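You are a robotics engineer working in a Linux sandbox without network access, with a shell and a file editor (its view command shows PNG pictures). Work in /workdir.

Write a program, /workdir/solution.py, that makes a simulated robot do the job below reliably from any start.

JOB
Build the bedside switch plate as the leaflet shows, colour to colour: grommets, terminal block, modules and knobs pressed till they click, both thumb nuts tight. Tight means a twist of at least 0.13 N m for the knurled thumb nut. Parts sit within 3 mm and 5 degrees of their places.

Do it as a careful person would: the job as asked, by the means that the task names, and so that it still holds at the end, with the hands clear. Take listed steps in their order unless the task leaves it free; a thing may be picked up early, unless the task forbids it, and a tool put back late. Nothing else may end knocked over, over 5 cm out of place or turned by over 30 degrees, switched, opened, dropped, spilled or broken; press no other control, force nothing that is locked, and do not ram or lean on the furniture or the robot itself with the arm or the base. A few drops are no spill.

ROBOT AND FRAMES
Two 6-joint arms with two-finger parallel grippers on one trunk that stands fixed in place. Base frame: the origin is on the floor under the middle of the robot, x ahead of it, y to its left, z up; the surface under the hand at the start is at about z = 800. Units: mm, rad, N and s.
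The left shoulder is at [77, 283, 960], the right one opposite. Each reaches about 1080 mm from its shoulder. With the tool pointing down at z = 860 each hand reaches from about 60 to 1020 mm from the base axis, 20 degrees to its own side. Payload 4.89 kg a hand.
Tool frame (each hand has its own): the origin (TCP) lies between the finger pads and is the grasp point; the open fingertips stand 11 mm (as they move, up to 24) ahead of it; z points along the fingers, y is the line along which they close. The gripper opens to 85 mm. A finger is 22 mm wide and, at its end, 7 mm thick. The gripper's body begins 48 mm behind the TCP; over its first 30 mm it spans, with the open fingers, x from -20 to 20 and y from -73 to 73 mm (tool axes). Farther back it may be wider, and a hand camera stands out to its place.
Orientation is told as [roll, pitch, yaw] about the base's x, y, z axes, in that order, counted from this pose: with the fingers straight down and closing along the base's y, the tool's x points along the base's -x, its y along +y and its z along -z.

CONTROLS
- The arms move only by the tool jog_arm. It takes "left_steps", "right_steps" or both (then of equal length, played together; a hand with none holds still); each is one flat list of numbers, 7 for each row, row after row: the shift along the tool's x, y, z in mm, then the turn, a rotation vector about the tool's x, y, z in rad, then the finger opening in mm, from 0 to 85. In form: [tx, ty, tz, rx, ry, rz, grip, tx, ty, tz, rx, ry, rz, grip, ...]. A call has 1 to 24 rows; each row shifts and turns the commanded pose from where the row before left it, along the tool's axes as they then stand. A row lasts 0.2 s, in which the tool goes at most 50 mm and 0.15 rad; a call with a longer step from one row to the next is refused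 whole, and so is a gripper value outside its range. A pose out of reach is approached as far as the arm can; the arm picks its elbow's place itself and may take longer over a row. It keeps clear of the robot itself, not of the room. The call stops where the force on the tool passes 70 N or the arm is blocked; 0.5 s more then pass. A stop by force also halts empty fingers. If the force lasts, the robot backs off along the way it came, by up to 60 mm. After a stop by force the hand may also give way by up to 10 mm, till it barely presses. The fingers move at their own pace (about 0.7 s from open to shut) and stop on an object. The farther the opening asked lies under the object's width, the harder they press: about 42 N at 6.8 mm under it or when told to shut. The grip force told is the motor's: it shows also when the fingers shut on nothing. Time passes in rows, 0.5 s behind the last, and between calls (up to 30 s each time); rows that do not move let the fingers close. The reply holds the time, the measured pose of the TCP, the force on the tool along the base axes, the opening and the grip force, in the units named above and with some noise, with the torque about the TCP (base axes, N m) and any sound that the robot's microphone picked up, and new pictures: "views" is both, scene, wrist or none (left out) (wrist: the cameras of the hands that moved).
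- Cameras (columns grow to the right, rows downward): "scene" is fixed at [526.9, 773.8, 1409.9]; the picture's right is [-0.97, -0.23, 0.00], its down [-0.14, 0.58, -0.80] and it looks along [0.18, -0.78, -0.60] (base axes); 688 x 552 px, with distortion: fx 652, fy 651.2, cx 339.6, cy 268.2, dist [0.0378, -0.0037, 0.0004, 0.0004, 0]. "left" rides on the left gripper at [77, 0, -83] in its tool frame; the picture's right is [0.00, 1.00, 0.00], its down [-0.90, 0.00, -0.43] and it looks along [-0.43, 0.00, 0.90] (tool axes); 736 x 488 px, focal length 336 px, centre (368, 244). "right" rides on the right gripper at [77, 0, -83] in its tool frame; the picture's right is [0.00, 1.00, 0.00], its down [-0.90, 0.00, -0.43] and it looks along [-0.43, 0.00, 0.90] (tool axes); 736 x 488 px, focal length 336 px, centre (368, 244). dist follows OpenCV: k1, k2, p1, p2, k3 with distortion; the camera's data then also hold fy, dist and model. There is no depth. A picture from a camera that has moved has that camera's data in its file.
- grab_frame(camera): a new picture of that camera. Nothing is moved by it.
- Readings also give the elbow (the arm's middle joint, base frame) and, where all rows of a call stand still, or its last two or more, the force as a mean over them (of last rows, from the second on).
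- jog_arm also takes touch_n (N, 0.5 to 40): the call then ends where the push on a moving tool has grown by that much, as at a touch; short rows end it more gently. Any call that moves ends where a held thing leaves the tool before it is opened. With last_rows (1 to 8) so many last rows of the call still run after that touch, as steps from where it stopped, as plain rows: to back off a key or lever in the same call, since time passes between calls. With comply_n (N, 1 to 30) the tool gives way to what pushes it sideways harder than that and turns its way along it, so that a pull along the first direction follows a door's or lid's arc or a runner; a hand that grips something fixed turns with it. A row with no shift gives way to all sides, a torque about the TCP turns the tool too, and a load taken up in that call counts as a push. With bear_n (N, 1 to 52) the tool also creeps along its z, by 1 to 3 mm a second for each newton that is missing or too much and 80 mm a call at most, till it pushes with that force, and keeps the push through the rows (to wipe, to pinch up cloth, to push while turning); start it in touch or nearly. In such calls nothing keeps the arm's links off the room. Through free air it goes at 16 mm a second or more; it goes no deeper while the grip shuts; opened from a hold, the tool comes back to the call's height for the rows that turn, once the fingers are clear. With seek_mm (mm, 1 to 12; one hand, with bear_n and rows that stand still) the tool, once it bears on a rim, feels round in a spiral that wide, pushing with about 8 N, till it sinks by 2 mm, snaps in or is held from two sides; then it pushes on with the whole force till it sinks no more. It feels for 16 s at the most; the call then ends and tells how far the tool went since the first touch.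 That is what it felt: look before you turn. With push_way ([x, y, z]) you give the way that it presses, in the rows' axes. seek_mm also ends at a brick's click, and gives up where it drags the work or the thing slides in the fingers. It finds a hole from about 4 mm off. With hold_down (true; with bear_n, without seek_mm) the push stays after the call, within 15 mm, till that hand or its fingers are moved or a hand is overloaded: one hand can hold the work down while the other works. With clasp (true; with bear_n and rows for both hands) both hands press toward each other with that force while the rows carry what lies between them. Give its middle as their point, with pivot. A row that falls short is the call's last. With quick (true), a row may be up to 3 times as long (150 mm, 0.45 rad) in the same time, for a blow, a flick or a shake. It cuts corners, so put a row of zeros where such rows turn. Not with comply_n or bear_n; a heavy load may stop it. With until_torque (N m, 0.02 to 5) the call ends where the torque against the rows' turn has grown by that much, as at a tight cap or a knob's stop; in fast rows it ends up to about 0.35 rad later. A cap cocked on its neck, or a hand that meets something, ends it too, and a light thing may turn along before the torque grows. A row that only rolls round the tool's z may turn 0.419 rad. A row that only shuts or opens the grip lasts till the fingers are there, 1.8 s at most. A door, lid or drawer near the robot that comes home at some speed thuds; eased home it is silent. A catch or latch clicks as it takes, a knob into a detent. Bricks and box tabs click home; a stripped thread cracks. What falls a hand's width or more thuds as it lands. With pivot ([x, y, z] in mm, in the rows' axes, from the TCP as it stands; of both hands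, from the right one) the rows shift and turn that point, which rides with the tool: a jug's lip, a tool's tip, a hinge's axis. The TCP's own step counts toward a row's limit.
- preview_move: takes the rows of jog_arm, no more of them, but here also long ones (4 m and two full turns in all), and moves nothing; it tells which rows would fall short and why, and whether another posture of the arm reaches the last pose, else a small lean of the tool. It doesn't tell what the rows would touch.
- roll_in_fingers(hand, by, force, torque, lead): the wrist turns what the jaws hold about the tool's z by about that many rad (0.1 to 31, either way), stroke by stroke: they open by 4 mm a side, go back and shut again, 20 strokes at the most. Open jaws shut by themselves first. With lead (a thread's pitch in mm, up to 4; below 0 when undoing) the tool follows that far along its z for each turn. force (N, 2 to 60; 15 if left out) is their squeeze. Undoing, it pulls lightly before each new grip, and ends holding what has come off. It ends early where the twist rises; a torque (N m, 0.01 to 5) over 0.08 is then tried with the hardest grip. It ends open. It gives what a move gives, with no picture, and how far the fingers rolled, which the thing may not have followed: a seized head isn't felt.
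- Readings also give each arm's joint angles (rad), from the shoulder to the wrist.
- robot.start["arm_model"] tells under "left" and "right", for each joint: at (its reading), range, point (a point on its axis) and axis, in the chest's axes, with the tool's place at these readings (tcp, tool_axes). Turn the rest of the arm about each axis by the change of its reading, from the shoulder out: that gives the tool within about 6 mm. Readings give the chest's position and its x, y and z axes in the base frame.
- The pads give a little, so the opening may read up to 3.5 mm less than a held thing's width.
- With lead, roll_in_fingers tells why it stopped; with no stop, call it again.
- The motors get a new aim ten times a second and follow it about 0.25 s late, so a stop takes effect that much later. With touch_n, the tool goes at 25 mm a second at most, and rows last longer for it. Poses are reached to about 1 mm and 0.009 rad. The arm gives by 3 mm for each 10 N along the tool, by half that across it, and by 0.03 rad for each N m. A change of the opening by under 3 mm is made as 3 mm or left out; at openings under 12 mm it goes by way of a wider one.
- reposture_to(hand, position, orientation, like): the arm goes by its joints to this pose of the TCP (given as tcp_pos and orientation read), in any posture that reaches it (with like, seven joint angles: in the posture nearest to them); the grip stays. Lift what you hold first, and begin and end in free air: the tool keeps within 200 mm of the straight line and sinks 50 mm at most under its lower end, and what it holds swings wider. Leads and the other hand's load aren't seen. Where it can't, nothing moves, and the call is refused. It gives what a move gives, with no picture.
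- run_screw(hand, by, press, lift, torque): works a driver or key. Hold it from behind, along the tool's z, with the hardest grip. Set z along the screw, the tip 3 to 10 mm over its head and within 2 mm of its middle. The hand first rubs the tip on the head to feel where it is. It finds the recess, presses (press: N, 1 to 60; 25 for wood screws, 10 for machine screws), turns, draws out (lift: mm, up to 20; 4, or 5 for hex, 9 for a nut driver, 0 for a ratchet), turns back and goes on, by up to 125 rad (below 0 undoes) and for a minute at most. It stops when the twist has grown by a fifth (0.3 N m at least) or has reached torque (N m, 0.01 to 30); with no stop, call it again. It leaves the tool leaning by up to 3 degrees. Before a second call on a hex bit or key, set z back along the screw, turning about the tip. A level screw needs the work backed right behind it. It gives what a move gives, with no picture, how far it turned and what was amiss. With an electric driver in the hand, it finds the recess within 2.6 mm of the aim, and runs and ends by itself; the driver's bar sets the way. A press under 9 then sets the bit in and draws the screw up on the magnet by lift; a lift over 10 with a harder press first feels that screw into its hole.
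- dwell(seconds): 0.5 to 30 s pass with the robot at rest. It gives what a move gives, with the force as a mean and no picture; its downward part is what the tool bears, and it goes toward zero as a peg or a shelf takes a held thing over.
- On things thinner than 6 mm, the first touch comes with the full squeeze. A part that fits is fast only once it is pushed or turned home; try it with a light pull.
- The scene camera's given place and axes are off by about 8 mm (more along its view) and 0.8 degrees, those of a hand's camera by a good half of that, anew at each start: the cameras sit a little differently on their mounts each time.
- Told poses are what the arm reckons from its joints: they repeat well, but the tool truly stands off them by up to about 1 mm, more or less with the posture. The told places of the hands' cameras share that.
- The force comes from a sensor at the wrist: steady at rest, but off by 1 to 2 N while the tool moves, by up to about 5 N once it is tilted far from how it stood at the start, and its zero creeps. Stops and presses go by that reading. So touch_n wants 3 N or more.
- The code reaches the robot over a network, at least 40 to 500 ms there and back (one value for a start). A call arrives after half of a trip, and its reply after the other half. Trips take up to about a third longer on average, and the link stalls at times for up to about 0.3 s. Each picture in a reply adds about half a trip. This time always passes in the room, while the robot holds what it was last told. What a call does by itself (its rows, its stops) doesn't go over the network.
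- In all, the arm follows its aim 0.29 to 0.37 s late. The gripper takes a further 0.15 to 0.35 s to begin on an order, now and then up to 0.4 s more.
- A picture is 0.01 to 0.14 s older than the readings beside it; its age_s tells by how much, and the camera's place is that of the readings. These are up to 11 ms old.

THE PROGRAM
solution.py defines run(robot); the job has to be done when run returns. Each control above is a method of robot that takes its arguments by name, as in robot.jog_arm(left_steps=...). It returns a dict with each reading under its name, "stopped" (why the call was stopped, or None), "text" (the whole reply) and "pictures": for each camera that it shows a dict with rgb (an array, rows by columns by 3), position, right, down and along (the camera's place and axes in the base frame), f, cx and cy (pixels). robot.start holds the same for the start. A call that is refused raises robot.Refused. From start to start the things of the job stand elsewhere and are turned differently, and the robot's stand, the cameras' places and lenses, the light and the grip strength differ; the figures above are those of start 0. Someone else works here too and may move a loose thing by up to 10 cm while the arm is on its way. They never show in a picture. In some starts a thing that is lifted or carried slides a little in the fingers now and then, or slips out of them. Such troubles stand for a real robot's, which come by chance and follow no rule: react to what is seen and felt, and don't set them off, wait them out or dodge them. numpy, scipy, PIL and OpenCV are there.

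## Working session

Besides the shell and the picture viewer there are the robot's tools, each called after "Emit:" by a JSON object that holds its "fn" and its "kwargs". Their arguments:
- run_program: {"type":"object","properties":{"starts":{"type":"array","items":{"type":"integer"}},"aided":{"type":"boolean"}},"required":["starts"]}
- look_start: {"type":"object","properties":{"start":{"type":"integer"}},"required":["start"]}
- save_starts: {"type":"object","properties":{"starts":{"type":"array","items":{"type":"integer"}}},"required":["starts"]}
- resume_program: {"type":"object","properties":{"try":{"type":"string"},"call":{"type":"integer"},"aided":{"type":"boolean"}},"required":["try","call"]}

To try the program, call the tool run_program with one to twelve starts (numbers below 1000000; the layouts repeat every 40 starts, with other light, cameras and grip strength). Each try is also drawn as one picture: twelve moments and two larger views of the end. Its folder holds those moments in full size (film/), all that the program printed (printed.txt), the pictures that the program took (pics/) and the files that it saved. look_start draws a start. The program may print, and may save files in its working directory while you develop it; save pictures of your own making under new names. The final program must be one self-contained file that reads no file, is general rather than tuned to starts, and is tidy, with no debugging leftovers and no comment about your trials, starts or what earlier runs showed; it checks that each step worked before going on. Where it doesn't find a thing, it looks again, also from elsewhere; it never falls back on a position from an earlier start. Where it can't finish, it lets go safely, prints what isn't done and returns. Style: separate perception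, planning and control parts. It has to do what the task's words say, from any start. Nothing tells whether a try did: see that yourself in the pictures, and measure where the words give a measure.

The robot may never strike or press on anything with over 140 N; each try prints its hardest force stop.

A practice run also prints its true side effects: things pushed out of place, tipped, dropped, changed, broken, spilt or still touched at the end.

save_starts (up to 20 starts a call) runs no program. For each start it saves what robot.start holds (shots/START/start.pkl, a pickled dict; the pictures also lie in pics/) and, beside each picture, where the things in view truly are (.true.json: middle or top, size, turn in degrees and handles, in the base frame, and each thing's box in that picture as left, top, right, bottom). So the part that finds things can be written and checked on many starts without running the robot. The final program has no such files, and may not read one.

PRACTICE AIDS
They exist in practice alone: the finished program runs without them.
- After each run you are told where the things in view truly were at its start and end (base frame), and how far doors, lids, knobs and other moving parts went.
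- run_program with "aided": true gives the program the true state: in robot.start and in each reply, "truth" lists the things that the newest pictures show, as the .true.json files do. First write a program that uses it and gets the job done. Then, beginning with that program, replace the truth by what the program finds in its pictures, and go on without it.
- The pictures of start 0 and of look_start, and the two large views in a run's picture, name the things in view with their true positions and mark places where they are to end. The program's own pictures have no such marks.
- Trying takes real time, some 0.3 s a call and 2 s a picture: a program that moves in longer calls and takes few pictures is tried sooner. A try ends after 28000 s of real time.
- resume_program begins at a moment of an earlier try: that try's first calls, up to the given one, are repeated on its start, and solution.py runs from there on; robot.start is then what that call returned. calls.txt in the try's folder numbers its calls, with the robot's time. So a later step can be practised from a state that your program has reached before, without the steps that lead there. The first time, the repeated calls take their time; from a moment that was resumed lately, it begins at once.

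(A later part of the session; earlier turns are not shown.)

```bash
cd /workdir; cat src/30_perception.py
```

```text
# ======================================================================================
# Perception
# ======================================================================================

CAMERA = Pose(axes_from(vec(-0.43, 0, 0.903), EY), (76.8, 0, -83))     # in the tool frame


def tip_length(opening):
    """How far the fingertips stand ahead of the TCP; the fingers swing on links."""
    return math.sqrt(57.1 ** 2 - (opening / 2 - 4.9) ** 2) - 33.0


def gripper_solids(opening):
    tip, inner = tip_length(opening), opening / 2
    fingers = [span((-half, half), (side * inner, side * (inner + thick)), (tip - back, tip - front))
               for side in (-1, 1)
               for half, thick, back, front in ((11, 7.5, 38, 0), (12, 18, 45, 22), (19.5, 33, 95, 38))]
    return joined(fingers) + slab(76, 90, (-150, -62))


def ramp(values, zero, one):
    return np.clip((values - zero) / (one - zero), 0, 1)


def fill_hull(image, pixels, value):
    corners = np.round((np.clip(pixels, -5000, 5000) - 0.5) * 8).astype(np.int32)
    cv2.fillConvexPoly(image, cv2.convexHull(corners), value, shift=3)


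class Mount:
    """How a hand camera truly sits, seen from where it is told to be, and its colour cast."""

    def __init__(self):
        self.error = Pose()
        self.cast = np.zeros(2)


class View:
    """One picture from a hand camera."""

    def __init__(self, picture, mount, opening):
        self.told = Pose(axes_from(vec(*picture["along"]), vec(*picture["right"])), picture["position"])
        self.mount, self.tool = mount, self.told @ CAMERA.inverse()
        self.focal, self.centre = picture["f"], vec(picture["cx"], picture["cy"])
        self.rgb = np.array(picture["rgb"], np.uint8)
        self.size = vec(*self.rgb.shape[1::-1])
        self.colours = None
        self.gripper = gripper_solids(opening).grown(1.5).at(self.tool)
        tone = cv2.GaussianBlur(16 * np.sqrt(self.rgb.astype(np.float32) + 4), (0, 0), 0.7)
        dx, dy = (cv2.Scharr(tone, -1, *order, scale=1 / 32) for order in ((1, 0), (0, 1)))
        self.slopes = np.dstack([(dx * dx).mean(2), (dx * dy).mean(2), (dy * dy).mean(2)])
        self.grain = max(0.6, 4 * float(np.median(self.slopes[::4, ::4, 0] + self.slopes[::4, ::4, 2])))

    @property
    def camera(self):
        return self.told @ self.mount.error

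    def project(self, points):
        local = self.camera.local(points)
        return local[..., :2] / np.maximum(local[..., 2:], 1) * self.focal + self.centre

    def rays(self, pixels):
        flat = (np.asarray(pixels, float) - self.centre) / self.focal
        return unit(np.concatenate([flat, np.ones_like(flat[..., :1])], -1) @ self.camera.R.T)

    def shows(self, points, others):
        pixels = self.project(points)
        inside = ((pixels > 3) & (pixels < self.size - 4)).all(1)
        return inside & ~(others + self.gripper).hide(points, self.camera.p)

    def read(self, image, pixels):
        """The image's values at a two-dimensional array of pixel places."""
        if not pixels.size:
            return np.zeros(pixels.shape[:2] + image.shape[2:])
        places = (pixels - 0.5).astype(np.float32)
        return cv2.remap(image, places, None, cv2.INTER_LINEAR, borderMode=cv2.BORDER_REPLICATE)

    def paint(self, image, solids, value):
        for corners in solids.corners():
            if (self.camera.local(corners)[:, 2] > 1).any():
                fill_hull(image, self.project(corners), value)
        return image

    def shades(self):
        """Per pixel, on a log scale: brightness, red against green, and blue against green."""
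        level = np.log(cv2.GaussianBlur(self.rgb.astype(np.float32), (0, 0), 1.0) + 6)
        return np.dstack([level.mean(2), level[..., ::2] - level[..., 1:2] - np.float32(self.mount.cast)])

    def sort_colours(self, covered):
        """Notes for each colour of the kit how much each pixel has it; covered hides the ground."""
        shades = self.shades()
        light, red, blue = cv2.split(shades)
        warmth = red - blue
        bare = self.paint((np.hypot(red, blue) < 0.33).astype(np.uint8), covered + self.gripper, 0)[::6, ::6]
        nearest = tuple(ndimage.distance_transform_edt(bare == 0, return_distances=False, return_indices=True))
        width = int(np.clip(130 / 6 * self.focal / max(self.camera.p[2] - 800, 1), 15, 61)) | 1

        def over_ground(image, scale, offset):
            coarse = cv2.convertScaleAbs(cv2.blur(image, (5, 5))[::6, ::6][nearest] + offset, alpha=scale)
            ground = cv2.medianBlur(coarse, width).astype(np.float32) / scale - offset
            return image - cv2.resize(ground, image.shape[::-1])

        lighter, warmer = over_ground(light, 45, 0), over_ground(cv2.blur(warmth, (3, 3)), 200, 0.5)
        tests = {
            "red": [ramp(red, 0.5, 0.75)],
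            "blue": [ramp(blue - red, 0.25, 0.5)],
            "green": [ramp(-red, 0.05, 0.2), ramp(-blue, 0.2, 0.4)],
            "brass": [ramp(-blue, 0.3, 0.5), ramp(red, -0.1, 0.05), ramp(red, 0.6, 0.45)],
            "black": [ramp(-lighter, 0.42, 0.7), ramp(np.hypot(red, blue), 0.4, 0.25)],
            "white": [ramp(warmth, 0.02, 0.06), ramp(warmth, 0.26, 0.2), ramp(lighter, -0.65, -0.45),
                      ramp(np.abs(red + blue), 0.25, 0.15),
                      ramp(np.abs(warmer) / 0.045 + np.maximum(lighter, 0) / 0.25, 0.6, 1.4)],
        }
        self.colours = {name: (255 * np.min(ramps, 0)).astype(np.uint8) for name, ramps in tests.items()}

    def edge_power(self, pixels, normals):
        """The squared slope across the edges with these normals, and how edge-like it is (0 to 1)."""
        slopes = self.read(self.slopes, pixels)
        x, y = normals[:, :1], normals[:, 1:]
        across = np.maximum(slopes[..., 0] * x * x + 2 * slopes[..., 1] * x * y + slopes[..., 2] * y * y, 0)
        along = np.maximum(slopes[..., 0] + slopes[..., 2] - across, 0)
        return across, across / (across + 4 * along + self.grain)


class Trace:
    """A shape's edges in one view, each with the picture's edges that lie near it."""

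    def __init__(self, view, shape, pose, others):
        self.view = view
        points, tangents = shape.edges(pose.local(view.camera.p))
        points, tangents = pose.place(points), tangents @ pose.R.T
        shown = view.shows(points, others)
        self.points = points[shown]
        self.pixels = view.project(self.points)
        along = unit(view.project(self.points + 0.1 * tangents[shown]) - self.pixels)
        self.normals = np.column_stack([-along[:, 1], along[:, 0]])

    def peaks(self, reach, shift=0):
        """Offsets along the normals and strengths of the picture's edges within reach."""
        steps = np.arange(-math.ceil(reach) - 1, math.ceil(reach) + 2)
        places = (self.pixels + shift)[:, None] + self.normals[:, None] * steps[:, None]
        power, strength = self.view.edge_power(places, self.normals)
        level = np.log(power + 1e-3)
        before, here, after = level[:, :-2], level[:, 1:-1], level[:, 2:]
        is_peak = (here > before) & (here >= after)
        fraction = np.where(is_peak, (after - before) / (4 * here - 2 * before - 2 * after + 1e-6), 0)
        return steps[1:-1] + fraction + (self.normals * shift).sum(1)[:, None], strength[:, 1:-1] * is_peak

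    def best_shift(self, reach):
        """The shift in the picture, within reach, that lays the most edges on edges."""
        steps = np.arange(-reach, reach + 0.1, 1.0)
        shifts = np.stack(np.meshgrid(steps, steps), -1).reshape(-1, 2)
        strength = self.view.edge_power(self.pixels[:, None] + shifts, self.normals)[1]
        return shifts[strength.sum(0).argmax()]

    def sensitivity(self, about):
        """Pixels along each normal for a shift and a turn of the shape, and of the camera."""
        camera = self.view.camera
        local = camera.local(self.points)
        inward = -(self.normals * local[:, :2]).sum(1) / local[:, 2]
        seen = np.column_stack([self.normals, inward]) * self.view.focal / local[:, 2:]
        world = seen @ camera.R.T
        return np.hstack([world, np.cross(self.points - about, world), -seen, -np.cross(local, seen)])

    def support(self):
        offsets, strengths = self.peaks(2)
        return (strengths * np.exp(-0.5 * (offsets / 0.9) ** 2)).max(1)


def belief(shift, tilt, axes=np.eye(3)):
    """The weight of a guess at a pose, from its spreads in mm and rad along and about the axes."""
    both = np.kron(np.eye(2), axes)
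    return both @ np.diag(1 / np.hstack([np.ones(3) * shift, np.ones(3) * tilt]) ** 2) @ both.T


def fit(shape, guess, weight, views, others, reaches=(5, 3, 2), search=0, mount=None, start=None):
    """Moves a shape from a guess till its edges lie on those in the views.

    With search, each view is first matched by a shift of up to so many pixels.
    With mount, that camera's error is solved for as well.
    """
    pose, anchor = start or guess, guess.place(shape.middle)
    size = 12 if mount else 6
    prior = np.zeros((12, 12))
    prior[:6, :6], prior[6:, 6:] = weight, belief(5, 0.01)
    prior = prior[:size, :size]
    for reach in reaches:
        about = pose.place(shape.middle)
        traces = [trace for trace in (Trace(view, shape, pose, others) for view in views) if len(trace.points) > 5]
        if not traces:
            break
        shifts = [trace.best_shift(search) if search else np.zeros(2) for trace in traces]
        offsets, strengths = map(np.vstack, zip(*(trace.peaks(reach, shift) for trace, shift in zip(traces, shifts))))
        rows = np.vstack([trace.sensitivity(about) for trace in traces])[:, :size]
        expected = np.hstack([trace.normals @ shift for trace, shift in zip(traces, shifts)])
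        strayed = np.hstack([about - anchor, turn_vector(pose.R @ guess.R.T)]
                            + ([mount.error.p, turn_vector(mount.error.R)] if mount else []))
        for spread in np.geomspace(0.6 * reach, max(0.25 * reach, 0.6), 5):
            pull = strengths * np.exp(-0.5 * ((offsets - expected[:, None]) / spread) ** 2)
            share = pull / (pull.sum(1, keepdims=True) + 0.15)
            step = np.linalg.solve(rows.T @ (rows * share.sum(1)[:, None]) + prior,
                                   rows.T @ (share * offsets).sum(1) - prior @ strayed)
            expected = rows @ step
        pose, search = pose.turned(step[3:6], about).shifted(step[:3]), 0
        if mount:
            mount.error = mount.error @ Pose(turn(step[9:]), step[6:9])
    return pose
```

```bash
cd /workdir; cat src/35_scene.py
```

```text
def support(shape, pose, views, others):
    """The share of the shape's visible edges that the views show where the pose puts them."""
    shown = np.hstack([Trace(view, shape, pose, others).support() for view in views])
    return float(shown.sum() / max(len(shown), 15))


def spot_box(view):
    """The back box's rough pose from its blue stripe, and how well its edges bear that out."""
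    _, red, blue = cv2.split(view.shades())
    grid = np.stack(np.meshgrid(np.arange(400, 1150, 2.0), np.arange(-450, 450, 2.0), [BOX_HEIGHT + BASE]), -1)[:, :, 0]
    blueness = view.read(np.clip(blue - red, -0.2, 0.6), view.project(grid))
    stripes = cv2.blur(blueness, (6, 96)) - cv2.blur(blueness, (22, 124))
    peaks = stripes == ndimage.maximum_filter(stripes, 31)
    found = []
    for place in grid[peaks][np.argsort(-stripes[peaks])[:3]]:
        guess = Pose(None, place - STRIPE.middles[0])
        pose = fit(BACK_BOX, guess, belief((15, 15, 8), (0.02, 0.02, 0.04)), [view], Solids(), (4, 3, 2), search=25)
        ray = pose.p - view.camera.p
        level = pose.p + ray * (BOX_HEIGHT - pose.p[2]) / ray[2]
        found.append((support(BACK_BOX, pose, [view], Solids()), Pose(axes_from(UP, pose.R[:, 0]), level)))
    return max(found, key=lambda pair: pair[0])


def calibrate(mount, views, guess):
    """Solves for a camera's mount and colour cast and the box's pose. Returns the last and its support."""
    found = []
    for depth in (-9, 0, 9):
        pose, mount.error = guess, Pose(None, UP * depth)
        for search in (40, 8):
            pose = fit(BACK_BOX, guess, belief((12, 12, 1), (0.003, 0.003, 0.03)), views, Solids(), (4, 4, 3, 2),
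                       search, mount, pose)
        found.append((support(BACK_BOX, pose, views, Solids()), pose, mount.error))
    share, pose, mount.error = max(found, key=lambda trial: trial[0])
    grey = pose.place(list(itertools.product(range(-115, 135, 8), range(-345, 345, 8), [BOARD])))
    mount.cast = np.zeros(2)
    mount.cast = np.median(np.vstack([
        view.read(view.shades(), view.project(grey[view.shows(grey, BACK_BOX.solids.grown(12).at(pose))])[None])[0]
        for view in views]), 0)[1:]
    return share, pose


def track(shape, expected, tight, loose, views, others):
    """A shape's pose and support: as expected within the tight belief, unless it clearly lies elsewhere."""
    kept = fit(shape, expected, tight, views, others, (3, 2, 2))
    moved = fit(shape, expected, loose, views, others, (7, 5, 3, 2), search=16)
    kept_share, moved_share = (support(shape, pose, views, others) for pose in (kept, moved))
    return (moved, moved_share) if moved_share > kept_share + 0.08 else (kept, kept_share)


class Patch:
    """A view's evidence for a colour (-1 to 1), on a grid that faces the camera through a point."""

    def __init__(self, view, evidence, centre, radius, cell):
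        self.cell, self.distance = cell, norm(centre - view.camera.p)
        self.frame = Pose(axes_from(centre - view.camera.p, view.camera.R[:, 0]), centre)
        self.half = math.ceil(radius / cell)
        steps = np.arange(-self.half, self.half + 1) * cell
        points = self.frame.place(np.stack([*np.meshgrid(steps, steps), np.zeros((len(steps),) * 2)], -1))
        pixels = view.project(points)
        self.values = view.read(evidence, pixels) * ((pixels > 0) & (pixels < view.size)).all(2)

    def cells(self, points):
        local = self.frame.local(points)
        return local[..., :2] * (self.distance / self.cell) / (self.distance + local[..., 2:])

    def silhouettes(self, hulls):
        """One image for each pose; hulls holds, for each solid, its corners in all the poses."""
        images = np.zeros((len(hulls[0]), *self.values.shape), np.float32)
        for corners in hulls:
            for image, pixels in zip(images, self.cells(corners) + self.half + 0.5):
                fill_hull(image, pixels, 1)
        return images

    def cover(self, hulls, places):
        """The evidence that each pose's silhouette covers when it is shifted to each place."""
        size = (fft.next_fast_len(2 * self.half + 1, True),) * 2
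        sums = fft.irfft2(fft.rfft2(self.silhouettes(hulls), size).conj() * fft.rfft2(self.values, size), size)
        columns, rows = np.round(self.cells(places)).astype(int).T % size[0]
        return sums[:, rows, columns] * self.cell ** 2


def attitudes(kind):
    """Axes to try for a loose part: resting on any face and, for small ones, leaning."""
    ups = kind.faces()
    if not kind.long:
        for polar in np.radians(np.arange(22.5, 180, 22.5)):
            count = 1 if kind.round else 2 * round(3.5 * math.sin(polar))
            ups += [turn(UP * math.pi * i / count) @ turn(EY * polar) @ UP for i in range(count)]
    step = min(0.35, 5.5 / kind.shape.radius)
    found = []
    for up in {tuple(up.round(3) + 0) for up in ups}:
        level = axes_from(vec(*up), vec(0.6, 0.8, 0.01)).T
        whole = 2 * math.pi if abs(up[2]) < 1 or kind.keyed else step if kind.round else math.pi
        found += [turn(UP * yaw) @ level for yaw in np.linspace(0, whole, math.ceil(whole / step), endpoint=False)]
    return np.array(found)


class Sighting:
    """A loose part where it was last seen."""

    def __init__(self, kind, pose, score=0.0, edges=0.0, fill=0.0):
        self.kind, self.pose, self.score, self.edges, self.fill = kind, pose, score, edges, fill

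    @property
    def middle(self):
        return self.pose.place(self.kind.shape.middle)

    @property
    def sure(self):
        return self.edges > 0.25 and self.fill > 0.35 and self.score > 0.58

    def solids(self):
        return self.kind.shape.solids.at(self.pose)


class Finder:
    """Looks for one kind of part in some views, given all else that is known of the scene."""

    def __init__(self, scene, kind, views):
        self.scene, self.kind, self.views = scene, kind, views
        self.others = scene.solids()
        explained = scene.coloured(kind.colour).grown(1.5)
        self.evidence = {view: view.paint(view.colours[kind.colour] / np.float32(127.5) - 1, explained + view.gripper, 0)
                         for view in views}

    def likely_places(self, count):
        """Places over the ground that have the colour in most of the views, the best first."""
        points = self.scene.ground + UP * min(11, self.kind.shape.high[2])
        total, seen = np.zeros(points.shape[:2]), np.full(points.shape[:2], 0.01)
        for view in self.views:
            pixels = view.project(points)
            value = view.read(self.evidence[view], pixels) * ((pixels > 0) & (pixels < view.size)).all(2)
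            total += np.maximum(value, 0)
            seen += value != 0
        radius = self.kind.shape.radius / self.scene.CELL
        density = ndimage.gaussian_filter(total / np.maximum(seen, 1), 0.4 * radius)
        peaks = (density == ndimage.maximum_filter(density, int(radius) | 1)) & (density > 0.15)
        return points[peaks][np.argsort(-density[peaks])[:count]]

    def best_views(self, place):
        around = place + 0.6 * self.kind.shape.radius * vec(EX, -EX, EY, -EY, UP * 0.1)
        ranked = sorted(((view.shows(around, self.others).mean(), view) for view in self.views),
                        key=lambda pair: norm(pair[1].camera.p - place) / (pair[0] + 0.01) ** 2)
        return [view for share, view in ranked[:3] if share > 0.5]

    def scan(self, place, views, count):
        """The unlike poses near a place whose silhouettes best cover the colour."""
        kind, middle = self.kind, self.kind.shape.middle
        cell, stray = (2.5, 55) if kind.long else (1.3, 12)
        steps = np.arange(-stray, stray + 0.1, max(cell, 1.5))
        places = place + vec(*itertools.product(steps, steps, np.arange(-6, 13, 3)))
        heights = (places[:, 2] - self.scene.fixed().top(places)).astype(np.float32)
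        patches = [Patch(view, self.evidence[view], place, kind.shape.radius + stray, cell) for view in views]
        found = []
        for turns in np.array_split(attitudes(kind), 8):
            turned = [(corners - middle) @ turns.transpose(0, 2, 1) + place for corners in kind.body.corners()]
            resting = -((kind.corners - middle) @ turns[:, 2].T).min(0).astype(np.float32)
            cover = sum(patch.cover(turned, places) for patch in patches)
            cover -= 0.15 * kind.shape.radius * np.minimum(np.abs(heights - resting[:, None]), 6)
            found += [(row.max(), Pose(R, places[row.argmax()] - R @ middle)) for R, row in zip(turns, cover)]
        found.sort(key=lambda pair: -pair[0])
        kept = []
        for cover, pose in found:
            if len(kept) < count and cover > 0.6 * found[0][0] and all(kind.alike(pose.R, k.R) > 0.55 for k in kept):
                kept.append(pose)
        return kept

    def mark_agreement(self, pose, views):
        """How well the views show the part's marks and its hole on the ends that should have them."""
        kind, votes = self.kind, []
        others = self.others + kind.shape.solids.at(pose)
        for view in views:
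            facing = float(unit(view.camera.p - pose.p) @ pose.z)
            for point, colour in kind.marks:
                point = pose.place([point])
                if facing > 0.3 and view.shows(point, others)[0]:
                    votes.append(view.read(view.colours[colour], view.project(point)[None])[0, 0] / 127.5 - 1)
            if kind.hole and abs(facing) > 0.3:
                end = UP * kind.hole * (facing > 0)
                rings = [[end + a - UP * 0.5 * (radius > 2) * (facing > 0) for a, _ in circle(2 * radius, 0)[:10]]
                         for radius in (1.2, 3.3)]
                rings[1] = (np.array(rings[1]) - end) * (1.9, 1.9, 1) + end
                inner, outer = np.median(view.read(view.rgb, view.project(pose.place(rings))).max(2), 1) + 6
                votes.append(-np.sign(facing) * (2 * ramp(math.log(outer / inner), 0.15, 0.5) - 1) * min(1, 2 * abs(facing)))
        return float(np.sum(votes) / max(len(votes), 2))

    def judged(self, pose, views, bonus):
        kind, fills, spills = self.kind, [], []
        for view in views:
            patch = Patch(view, self.evidence[view], pose.place(kind.shape.middle), 1.1 * kind.shape.radius + 5, 1.0)
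            inside = patch.silhouettes([corners[None] for corners in kind.body.at(pose).corners()])[0] > 0
            rim = ndimage.binary_dilation(inside, iterations=4) & ~inside
            fills.append(patch.values[inside])
            spills.append(patch.values[rim])
        fill, spill = (np.maximum(values, 0).sum() / max(np.count_nonzero(values), 0.5 * len(values), 1)
                       for values in map(np.hstack, (fills, spills)))
        edges = support(kind.shape, pose, views, self.others)
        score = edges + 0.5 * (fill - spill) + 0.1 * self.mark_agreement(pose, views) + bonus
        score += 0.05 * (pose.z[2] > 0.95)
        return Sighting(kind, pose, score, edges, fill)

    def refined(self, pose, views):
        """The better of a free fit from this pose and one that rests flat."""
        shape = self.kind.shape
        free = fit(shape, pose, belief(4, 0.3), views, self.others, (6, 4, 3, 2) if self.kind.long else (4, 3, 2))
        found = [self.judged(free, views, 0)]
        flat = self.scene.settled(self.kind, free)
        if self.kind.alike(flat.R, free.R) < 0.45 and abs(flat.place(shape.middle)[2] - found[0].middle[2]) < 7:
            flat = fit(shape, flat, belief((4, 4, 0.5), (0.004, 0.004, 0.3)), views, self.others, (3, 2, 2))
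            found.append(self.judged(flat, views, 0.04))
        return max(found, key=lambda sighting: sighting.score)

    def recognise(self, place):
        """The best reading of what lies at a place."""
        views = self.best_views(place)
        found = [self.refined(pose, views) for pose in self.scan(place, views, 6)] if views else []
        return max(found, key=lambda sighting: sighting.score, default=None)


class Scene:
    """What is known of the work place: the board, the box, the parts in it and the loose ones."""

    CELL = 3.0

    def __init__(self, box):
        self.box, self.board = box, box
        self.fitted, self.loose = [], []
        self.ground = None

    def built(self):
        return joined(kind.shape.solids.at(self.box @ Pose(None, seat)) for kind, seat in self.fitted)

    def fixed(self):
        return BACK_BOX.solids.at(self.box) + self.built() + (WORK_BOARD.solids + CLEATS + TABLE_TOP).at(self.board)

    def box_in(self, views, hiding):
        """The box's pose as these views show it; it has a little play on the board."""
        weight = belief((0.7, 0.7, 0.2), (0.001, 0.001, 0.004))
        return fit(BACK_BOX, self.box, weight, views, self.built() + hiding, (4, 3, 2))

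    def nearest(self, kind, place):
        found = [sighting for sighting in self.loose if sighting.kind is kind]
        return min(found, key=lambda sighting: norm(sighting.middle - place), default=None)

    def solids(self):
        return self.fixed() + joined(sighting.solids() for sighting in self.loose)

    def settled(self, kind, pose):
        """The nearest pose in which a part rests flat on the ground under it."""
        R = turn_onto(pose.R @ kind.nearest_face(pose.R[2]), UP) @ pose.R
        middle = pose.place(kind.shape.middle)
        middle[2] = self.fixed().top(middle[None])[0] - ((kind.corners - kind.shape.middle) @ R[2]).min()
        return Pose(R, middle - R @ kind.shape.middle)

    def coloured(self, colour):
        """The known things that show this colour."""
        own = {"blue": STRIPE, "white": STEEL + CLEATS, "black": STEEL, "brass": BACK_BOX.solids + CLEATS}
        things = [(kind, self.box @ Pose(None, seat)) for kind, seat in self.fitted]
        things += [(sighting.kind, sighting.pose) for sighting in self.loose]
        return own.get(colour, Solids()).at(self.box) + joined(
            kind.shape.solids.at(pose) for kind, pose in things
            if colour == kind.colour or (kind.long and colour == "black") or (kind is FRAME and colour != "brass")
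            or (kind is BLOCK and colour == "brass"))

    def missing(self):
        """The kinds of which a part is neither fitted nor seen, the large ones first."""
        kinds = [kind for kind, _ in LEAFLET]
        for kind in [kind for kind, _ in self.fitted] + [sighting.kind for sighting in self.loose]:
            kinds.remove(kind)
        return sorted(kinds, key=lambda kind: -kind.shape.radius)

    def update(self, views, doubted=None):
        """Checks the loose parts that these views show, and looks in them for the missing ones."""
        grid = np.meshgrid(np.arange(-400, 156, self.CELL), np.arange(-500, 480, self.CELL), [0])
        self.ground = self.board.place(np.stack(grid, -1)[:, :, 0])
        self.ground[..., 2] = self.fixed().top(self.ground)
        for view in views:
            if view.colours is None:
                view.sort_colours(BACK_BOX.solids.at(self.box).grown(3) + CLEATS.at(self.board))
        for sighting in list(self.loose):
            self.loose.remove(sighting)
            finder = Finder(self, sighting.kind, views)
            showing = finder.best_views(sighting.middle)
            if sighting is doubted:
                continue
            if len(showing) > 1:
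                sighting = finder.refined(sighting.pose, showing)
            if sighting.sure:
                self.loose.append(sighting)
        for kind in self.missing():
            finder = Finder(self, kind, views)
            found = [finder.recognise(place) for place in finder.likely_places(3)]
            best = max(filter(None, found), key=lambda sighting: sighting.score, default=None)
            if best and best.sure:
                self.loose.append(best)
```

```bash
cd /workdir; cat src/40_planning.py
```

```text
# ======================================================================================
# Planning
# ======================================================================================

def kept_out(y, steps):
    return joined(span((x, 900), y, (TABLE, TABLE + height)) for x, height in steps)


# Room left, in the board's frame, to the leaflet and the press beyond it and the tools at its ends.
FAR_SIDE = (kept_out((-230, 900), ((168, 22), (176, 45), (186, 75), (200, 110), (220, 170), (250, 300)))
            + kept_out((-395, -250), ((159, 30), (187, 75), (200, 330))) + kept_out((-900, -230), [(215, 330)]))
BOARD_ENDS = (kept_out((382, 900), ((-10, 212), (60, 236))) + kept_out((450, 900), [(-900, 100)])
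              + kept_out((-900, -520), [(-900, 180)]))
OVER_PARTS, OVER_BOX = BOARD + 52, 72       # carried things stay above these heights of the box's frame
HOVER = 36                                  # the hand's last look at a part is from this far over its grip
HEADINGS = [turn(UP * math.pi * i / 4) @ EX for i in range(8)]
MOST_LEAN = math.radians(61)


def leanings(angles):
    """Tool directions: straight down, and leaning to all sides by these angles."""
    return [-UP] + [turn(heading * angle) @ -UP for angle in angles for heading in HEADINGS]


def tool_axes(direction, yaw):
    return turn_onto(-UP, direction) @ turn(UP * yaw) @ TOOL_DOWN


LOOKING_AXES = np.array([tool_axes(direction, yaw) for direction in leanings((0.25, 0.5))
                         for yaw in np.arange(12) * math.pi / 6])


@functools.lru_cache(maxsize=None)
def hand_points(opening):
    """Points that cover the hand, in the tool frame, and the room that each of them needs."""
    solids = gripper_solids(opening)
    points, room = [CAMERA.p - 8 * CAMERA.z], [36]
    for middle, half, (spacing, margin) in zip(solids.middles, solids.halves, [(4, 0), (8, 0), (15, 2)] * 2 + [(30, 5)]):
        grid = vec(*itertools.product(*(np.linspace(-1, 1, math.ceil(2 * size / spacing) + 1) for size in half)))
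        skin = grid[np.abs(grid).max(1) == 1]
        points += list(middle + skin * half)
        room += [margin] * len(skin)
    return np.array(points), np.array(room, float)


def arched(values):
    """The lowest concave sequence that is nowhere under the values."""
    values = np.array(values, float)
    for _ in range(len(values) ** 2):
        values[1:-1] = np.maximum(values[1:-1], (values[:-2] + values[2:]) / 2)
    return values


class Kinematics:
    """An arm's reach and the room that it takes, with the elbow up."""

    def __init__(self, model, chest):
        points = np.array(model["point"]) + chest
        across, along = vec(*model["axis"][1]), vec(*model["tool_axes"][2])
        self.hub = points[0]
        self.upper = norm(np.cross(points[3] - points[1], across))
        self.fore = norm(np.cross(points[4] - points[3], across))
        self.offset = (points[5] - self.hub) @ across
        self.link = abs((points[6] - points[5]) @ vec(*model["axis"][5]))
        self.hand = (model["tcp"] + chest - points[5]) @ along
        self.roll_limit = model["range"][6][1] - 0.12
        self.side = np.sign(self.hub[1])
        self.park = Pose(TOOL_DOWN, (380, 480 * self.side, 1130))

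    def wrist(self, p, z):
        """The wrist's centre, the normal of the arm's plane, and the axis of the wrist's middle joint."""
        centre = p - self.hand * z
        x, y = (centre - self.hub)[:2]
        pan = math.atan2(y, x) - math.asin(min(1, max(-1, self.offset / math.hypot(x, y))))
        across = vec(-math.sin(pan), math.cos(pan), 0)
        return centre, across, unit(np.cross(z, across))

    def roll(self, tool):
        axis = self.wrist(tool.p, tool.z)[2]
        return math.atan2(-np.cross(axis, tool.R[:, 0]) @ tool.z, -axis @ tool.R[:, 0])

    def slack(self, tool):
        """How much farther the arm could stretch."""
        centre, across, axis = self.wrist(tool.p, tool.z)
        return self.upper + self.fore - norm(centre - self.link * axis - self.offset * across - self.hub)

    def reaches(self, tool):
        before_trunk = (tool.p - self.hand * tool.z)[0] > 330
        return before_trunk and self.slack(tool) > 4 and abs(self.roll(tool)) < self.roll_limit

    def covering(self, tool, opening):
        """Points that cover the hand, the wrist and the forearm, and the room that each needs."""
        centre, across, axis = self.wrist(tool.p, tool.z)
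        knuckle = centre - self.link * axis
        chord = knuckle - self.offset * across - self.hub
        along = min(self.upper, (self.upper ** 2 - self.fore ** 2 + chord @ chord) / (2 * norm(chord)))
        elbow = along * unit(chord) + math.sqrt(self.upper ** 2 - along ** 2) * unit(np.cross(chord, across))
        links = [(tool.p - 150 * tool.z, centre - 20 * tool.z), (centre, knuckle),
                 (knuckle, self.hub + chord), (self.hub + chord, self.hub + elbow)]
        arm = np.vstack([np.linspace(a, b, 5) for a, b in links])
        points, room = hand_points(round(opening))
        return np.vstack([tool.place(points), arm]), np.hstack([room, np.full(len(arm), 52)])

    def path(self, a, b):
        """Poses on the straight way from a to b; the wrist rolls the way that its range allows."""
        first, last = self.roll(a), self.roll(b)
        lean = unit(np.cross(a.z, b.z)) * angle_between(a.z, b.z)
        count = max(1, math.ceil(max(norm(b.p - a.p) / 22, (norm(lean) + abs(last - first)) / 0.11)))
        poses = []
        for share in np.linspace(0, 1, count + 1):
            p, z = a.p + (b.p - a.p) * share, turn(lean * share) @ a.z
            poses.append(Pose(turn(z * (first + (last - first) * share)) @ axes_from(z, -self.wrist(p, z)[2]), p))
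        return poses


def closings(kind, up):
    """The directions, in the part's frame, along which the fingers can close on it, with its width."""
    if not kind.round:
        axes = [EX, EY, UP]
    elif abs(up[2]) > 0.97:
        axes = [turn(UP * math.pi * i / 8) @ EX for i in range(8)]
    else:
        axes = [unit(np.cross(UP, up)), UP]
    half = kind.waist.halves[0]
    widths = [kind.shape.high[2] if axis is UP else 2 * (half[0] if kind.round else half @ axis) for axis in axes]
    return [(axis * side, width) for axis, width in zip(axes, widths) for side in SIDES
            if width < 70 and abs(axis @ up) < 0.8]


def grip_axes(kind, up, faces, most_lean):
    """Tool axes in the part's frame that lean little enough both now and with one of the faces up."""
    for (closing, width), pitch in itertools.product(closings(kind, up), np.radians(np.arange(-82.5, 83, 7.5))):
        approach = turn(closing * pitch) @ unit(closing * (closing @ up) - up)
        for face in faces(closing):
            if angle_between(approach, -up) < MOST_LEAN and angle_between(approach, -face) < most_lean and abs(face @ closing) < 0.1:
                yield closing, width, face, np.column_stack([np.cross(closing, approach), closing, approach])


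def best_hold(kind, axes, width, floors):
    """The grip with these tool axes that lays the most pad on the part, and a measure of that.

    Each floor is a direction of the part and the height along it that the fingers stay above.
    """
    across, closing, approach = axes.T
    if closing[2]:
        middle, half = kind.shape.middle, vec(3, 3, 0)
    else:
        middle, half = kind.waist.middles[0], np.minimum(kind.waist.halves[0], 12) * (UP if kind.round else 1 - abs(closing))
    contact = vec(*itertools.product(*(np.linspace(-size, size, 7 if size else 1) for size in 0.86 * half)))
    aside, deep = (grid.reshape(-1, 1) for grid in np.meshgrid(np.arange(-12, 13), np.arange(-6, 14, 0.5)))
    covered = ramp(np.abs(contact @ across - aside), 12, 9) * ramp(deep - contact @ approach, -1.5, 2)
    merit = covered.mean(1) + 0.003 * (deep - np.abs(aside))[:, 0]
    tips = middle + aside * across + deep * approach
    for up, floor in floors:
        merit[tips @ up - 11 * abs(across @ up) - (width / 2 + 14) * abs(closing @ up) < floor] = 0
    return Pose(axes, tips[merit.argmax()] - approach * tip_length(width)), merit.max() * (0.6 if closing[2] else 1)


class Carry:
    """A planned carry: the arm, the tool's pose in the part's frame, and the part's goal."""

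    def __init__(self, arm, sighting, grip, face, width, opening):
        self.arm, self.sighting, self.kind, self.grip = arm, sighting, sighting.kind, grip
        self.face = face                        # the part's direction that is to end up
        self.width, self.opening = width, opening
        self.goal, self.final = None, False

    @property
    def away(self):
        """The way from which the hand comes to the part."""
        closing = self.sighting.pose.R @ self.grip.R[:, 1]
        return unit(UP - closing * closing[2])

    def laid(self, heading):
        """The part's axes when that face of it is up and the fingers close along the heading."""
        return axes_from(UP, heading) @ axes_from(self.face, self.grip.R[:, 1]).T


class Planner:
    """Finds poses and ways that the arms reach and that keep clear of what is in the scene."""

    def __init__(self, scene, kinematics):
        self.scene, self.kinematics = scene, kinematics

    def obstacles(self, arm, without=None):
        """All that an arm has to keep clear of, the other arm in its park too."""
        side = -self.kinematics[arm].side
        parked = span((-200, 520), (370 * side, 600 * side), (1085, 1500))
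        loose = joined(sighting.solids() for sighting in self.scene.loose if sighting is not without)
        return self.scene.fixed() + loose + (FAR_SIDE + BOARD_ENDS).at(self.scene.board) + parked

    def free(self, arm, tools, openings, obstacles, margin):
        """Whether the arm reaches all these poses and keeps the margin there at all these openings."""
        kinematics = self.kinematics[arm]
        if not all(map(kinematics.reaches, tools)):
            return False
        for tool, opening in itertools.product(tools, openings):
            points, room = kinematics.covering(tool, opening)
            close = np.linalg.norm(points - tool.p, axis=1) + room < 110
            for chosen, solids in ((close, obstacles.near(tool.p, 115 + margin)), (~close, obstacles)):
                if (solids.distance(points[chosen]) - room[chosen]).min() < margin:
                    return False
        return True

    def route(self, arm, start, goal, opening, load=np.zeros((0, 3))):
        """Poses that lead over everything to the goal; load holds a held part's corners in the tool frame."""
        kinematics, scene = self.kinematics[arm], self.scene
        below = (slab(3000, 3000, (TABLE, OVER_PARTS)) + slab(110, 210, (TABLE, OVER_BOX))).at(scene.box)
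        below += BOARD_ENDS.at(scene.board)
        far_side = FAR_SIDE.at(scene.board)

        def cover(tool):
            points, room = kinematics.covering(tool, opening)
            return np.vstack([points, tool.place(load)]), np.hstack([room, np.zeros(len(load))])

        def lift(tool):
            points, room = cover(tool)
            return max(0, (below.top(points) + room - points[:, 2]).max())

        def pull(tool):
            for back in range(0, 200, 4):
                points, room = cover(tool.shifted(-EX * back))
                if kinematics.slack(tool.shifted(-EX * back)) > 3 and (far_side.distance(points) - room).min() > 0:
                    break
            return back

        tools = kinematics.path(start, goal)
        for need, way in ((lift, UP), (pull, -EX), (lift, UP)):
            tools = [tool.shifted(way * amount) for tool, amount in zip(tools, arched([need(tool) for tool in tools]))]
        return tools + [goal]

    def viewpoints(self, arm, now, target, distance, count, slant=0.6, apart=0.75, axis=None):
        """Tool poses that show the target from different sides, along the axis if one is given."""
        kinematics, obstacles, fixed = self.kinematics[arm], self.obstacles(arm), self.scene.fixed()
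        tools = [Pose(R, target - R @ CAMERA.place(UP * distance)) for R in LOOKING_AXES]
        sights = -LOOKING_AXES @ CAMERA.z
        rolls = vec(*map(kinematics.roll, tools))
        costs = 0.3 * np.arccos(-LOOKING_AXES[:, 2, 2]) + 3 * np.maximum(np.arccos(sights[:, 2]) - slant, 0)
        if axis is not None:
            costs -= 2 * np.abs(sights @ axis)
        around = target + 6 * vec(EX, -EX, EY, -EY, UP)
        chosen = []
        for _ in range(count):
            for index in np.argsort(costs + 0.07 * np.abs(rolls - kinematics.roll(now))):
                tool = tools[index]
                if fixed.hide(around, tool.place(CAMERA.p)).sum() < 2 and self.free(arm, [tool], [85], obstacles, 12):
                    break
            else:
                break
            now = tool
            chosen.append(tool)
            unlike = np.arccos(np.clip(sights @ sights[index], -1, 1)) + 0.15 * np.abs(rolls - rolls[index])
            costs = costs + 2 * np.maximum(apart - unlike, 0)
        return chosen

    def approach(self, point, opening, arm, without=None):
        """The arm and the most upright tool pose that bring the fingertips down to a point."""
        obstacles = {name: self.obstacles(name, without) for name in self.kinematics}
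        for direction in leanings((0.07, 0.14, 0.25, 0.4, 0.55)):
            for name, yaw in itertools.product(sorted(obstacles, key=lambda name: name != arm), (1, -1, 0, 2)):
                tool = Pose(tool_axes(direction, yaw * math.pi / 2), point - direction * tip_length(opening))
                if self.free(name, [tool, tool.shifted(UP * 15)], [opening], obstacles[name], 0.3):
                    return name, tool
        return None, None

    def slide(self, sighting, arm):
        """For a part that cannot be taken: an arm, a tool pose on its top, and a shift that frees it."""
        outline, middle = sighting.pose.place(sighting.kind.shape.points), sighting.middle
        name, tool = self.approach(vec(*middle[:2], outline[:, 2].max() + 3), 0, arm, sighting)
        if not name:
            return None
        obstacles, ground = self.obstacles(name, sighting), self.scene.fixed()
        beside = obstacles.over(outline[:, 2].min() + 3).near(middle, 200)
        least = min(beside.distance(outline).min(), 3) - 1
        shifts = []
        for heading in (turn(UP * math.pi * i / 8) @ EX for i in range(16)):
            for shift in np.outer(np.arange(10, 90, 10), heading):
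                room = beside.distance(outline + shift).min()
                drop = np.ptp(ground.top(middle + vec(0 * shift, shift, shift + 12 * heading)))
                if room < least or drop > 2 or not self.free(name, [tool.shifted(shift)], [0], obstacles, 0.3):
                    break
                upright = Pose(TOOL_DOWN, middle + shift + UP * 50)
                slack = max(kinematics.slack(upright) for kinematics in self.kinematics.values())
                shifts.append((min(room, 30) + 2 * min(slack, 20) - 0.05 * norm(shift), shift))
        return (name, tool, max(shifts, key=lambda pair: pair[0])[1]) if shifts else None

    def takings(self, sighting, faces, most_lean, sinkings, arm, suits=bool):
        """The ways to take a part that leave one of its faces free to be turned up, the best first.

        faces gives those directions of the part for a closing direction; sinkings are heights over
        its lowest point that the fingers may then keep to; arm is the one preferred.
        """
        kind, pose, up = sighting.kind, sighting.pose, sighting.pose.R[2]
        options = {}
        for closing, width, face, axes in grip_axes(kind, up, faces, most_lean):
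            lean, last_lean = angle_between(axes[:, 2], -up), angle_between(axes[:, 2], -face)
            for sunk, higher in itertools.product(sinkings, (0, 3, 7, 14)):
                floors = [(up, (kind.corners @ up).min() + 2 + higher), (face, (kind.corners @ face).min() + sunk)]
                middle_grip, hold = best_hold(kind, axes, width, floors)
                for along, name in itertools.product((0, 45, -45) if kind.long else [0], self.kinematics):
                    grip, kinematics = middle_grip.shifted(EY * along), self.kinematics[name]
                    tool = pose @ grip
                    if hold > 0.18 and kinematics.reaches(tool):
                        cost = (lean ** 2 + 1.5 * last_lean ** 2 + 0.5 * (lean + last_lean) + 0.008 * abs(along)
                                - 2 * min(hold, 0.65) - 0.1 * hold + 2 * (hold < 0.3) + 0.3 * (sunk < 0)
                                + 0.15 * (name != arm) + 0.02 * abs(kinematics.roll(tool))
                                + 0.002 * max(0, 60 - kinematics.slack(tool)))
                        options[cost] = Carry(name, sighting, grip, face, width, width + 16)
                        options[cost + 0.6] = Carry(name, sighting, grip, face, width, width + 7)
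        obstacles, given = {name: self.obstacles(name, sighting) for name in self.kinematics}, set()
        for carry in map(options.get, sorted(options)):
            way = (carry.arm, *carry.face, *carry.grip.R.flat)
            if way not in given and suits(carry):
                tools = [(pose @ carry.grip).shifted(carry.away * height) for height in (0, 12, HOVER)]
                margin = 0.1 * (carry.opening - carry.width) - 0.2
                if self.free(carry.arm, tools, [carry.opening, carry.width], obstacles[carry.arm], margin):
                    given.add(way)
                    yield carry

    def seats(self, carry, goal, margin):
        """Whether the part, held as it is, can be brought down to this seat and let go."""
        top = self.scene.box.p[2] + OVER_BOX - goal.p[2]
        tools = [(goal @ carry.grip).shifted(UP * height) for height in (top, top / 2, 0)]
        return self.kinematics[carry.arm].reaches(tools[0]) and self.free(
            carry.arm, tools, [carry.width + 8, carry.width], self.obstacles(carry.arm, carry.sighting), margin)

    def insertion(self, sighting, seat, arm, most_lean):
        """A carry straight to the seat."""
        kind, box = sighting.kind, self.scene.box

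        def finds_seat(carry):
            now = sighting.pose @ carry.grip
            goals = [Pose(carry.laid(box.R @ heading), box.place(seat)) for heading in HEADINGS[::2]]
            goals.sort(key=lambda goal: 4 * abs((goal @ carry.grip).R[1, 1]) + now.angle_to(goal @ carry.grip))
            goals = (goal for goal in goals if kind.alike(goal.R, box.R) < 0.1 and self.seats(carry, goal, 0.3))
            carry.goal, carry.final = next(goals, None), True
            return carry.goal

        return next(self.takings(sighting, lambda closing: [UP], most_lean, [kind.sunk], arm, finds_seat), None)

    def needed_lean(self, kind, seat):
        """The least lean of the tool with which an arm reaches over the seat."""
        over = self.scene.box.place(seat * (1, 1, 0)) + UP * (OVER_BOX + kind.sunk + 6)
        for lean, side in itertools.product(np.radians(np.arange(0, 31, 7.5)), SIDES):
            R = turn(EX * side * lean) @ tool_axes(-UP, math.pi / 2)
            if any(kinematics.slack(Pose(R, over - 23 * R[:, 2])) > 4 for kinematics in self.kinematics.values()):
                break
        return lean

    def clearings(self, sighting):
        """Level places with room round them where the part can be set down, the handiest first."""
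        scene, radius = self.scene, sighting.kind.shape.radius
        places = scene.board.place(list(itertools.product((-215, -85, -45, 0, 45), range(-300, 301, 30), [0])))
        fixed = scene.fixed()
        places[:, 2] = fixed.top(places)
        rims = fixed.top(places[:, None] + (radius + 15) * np.array(HEADINGS))
        loose = joined(other.solids() for other in scene.loose if other is not sighting)
        room = (loose + BACK_BOX.solids.at(scene.box)).distance(places + UP * 8) - radius
        costs = (np.linalg.norm(places - sighting.middle, axis=1) + np.linalg.norm(places - scene.box.p, axis=1)
                 + 3 * np.maximum(places[:, 0] - 720, 0) + 4 * np.maximum(60 - room, 0)
                 + 150 * (places[:, 2] < scene.board.p[2] + BOARD - 5))
        good = (room > 22) & (np.abs(rims - places[:, 2:]).max(1) < 2) & (places[:, 2] < scene.board.p[2] + BOARD + 5)
        chosen = []
        for place in places[good][np.argsort(costs[good])]:
            if len(chosen) < 8 and all(norm(place - other) > 70 for other in chosen):
                chosen.append(place)
        return chosen

    def layings(self, carry):
        """Poses, in one clearing after another, in which the held part or a fingertip meets the ground."""
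        kind, now = carry.kind, carry.sighting.pose
        obstacles = self.obstacles(carry.arm, carry.sighting)
        fingers = carry.grip.place(hand_points(round(carry.width))[0])
        lowest = min((kind.corners @ carry.face).min(), (fingers @ carry.face).min() - 1)
        turns = sorted(map(carry.laid, HEADINGS), key=lambda R: now.angle_to(Pose(R)))
        for place in self.clearings(carry.sighting):
            goals = (Pose(R, place - R @ kind.shape.middle * (1, 1, 0) - UP * lowest) for R in turns)
            yield (goal for goal in goals if self.free(
                carry.arm, [(goal @ carry.grip).shifted(UP * height) for height in (2, 50)], [carry.width + 16], obstacles, 2))

    def staging(self, sighting, faces, arm, then):
        """A carry to a clearing with one of these faces up, from where `then` finds a way on."""
        trials = ((carry, goal) for carry in itertools.islice(self.takings(sighting, faces, MOST_LEAN, (2, -2), arm), 10)
                  for goals in self.layings(carry) for goal in itertools.islice(goals, 4))
        for carry, goal in itertools.islice(trials, 20):
            if self.supposing(sighting, self.scene.settled(sighting.kind, goal), then):
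                carry.goal = goal
                return carry
        return None

    def supposing(self, sighting, pose, plan):
        """What the plan would find if the part lay in this pose."""
        actual, sighting.pose = sighting.pose, pose
        found = plan(sighting)
        sighting.pose = actual
        return found

    def plan(self, sighting, seat, arm):
        """The next carry on a part's way to its seat: there, or to stand it up, or to lay it handier."""
        most_lean = self.needed_lean(sighting.kind, seat) + 0.15

        def insert(part):
            return self.insertion(part, seat, arm, most_lean)

        def stand_up(part):
            return self.staging(part, lambda closing: [UP], arm, insert)

        def sides(closing):
            return [] if closing[2] else [np.cross(closing, UP) * side for side in SIDES]

        carry = insert(sighting) or stand_up(sighting) or self.insertion(sighting, seat, arm, 0.55)
        resting = sighting.kind.nearest_face(sighting.pose.R[2])
        if not carry and resting[2] < 0.5:
            carry = self.staging(sighting, sides, arm, stand_up)
        return carry or self.staging(sighting, lambda closing: [resting], arm, bool)
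```

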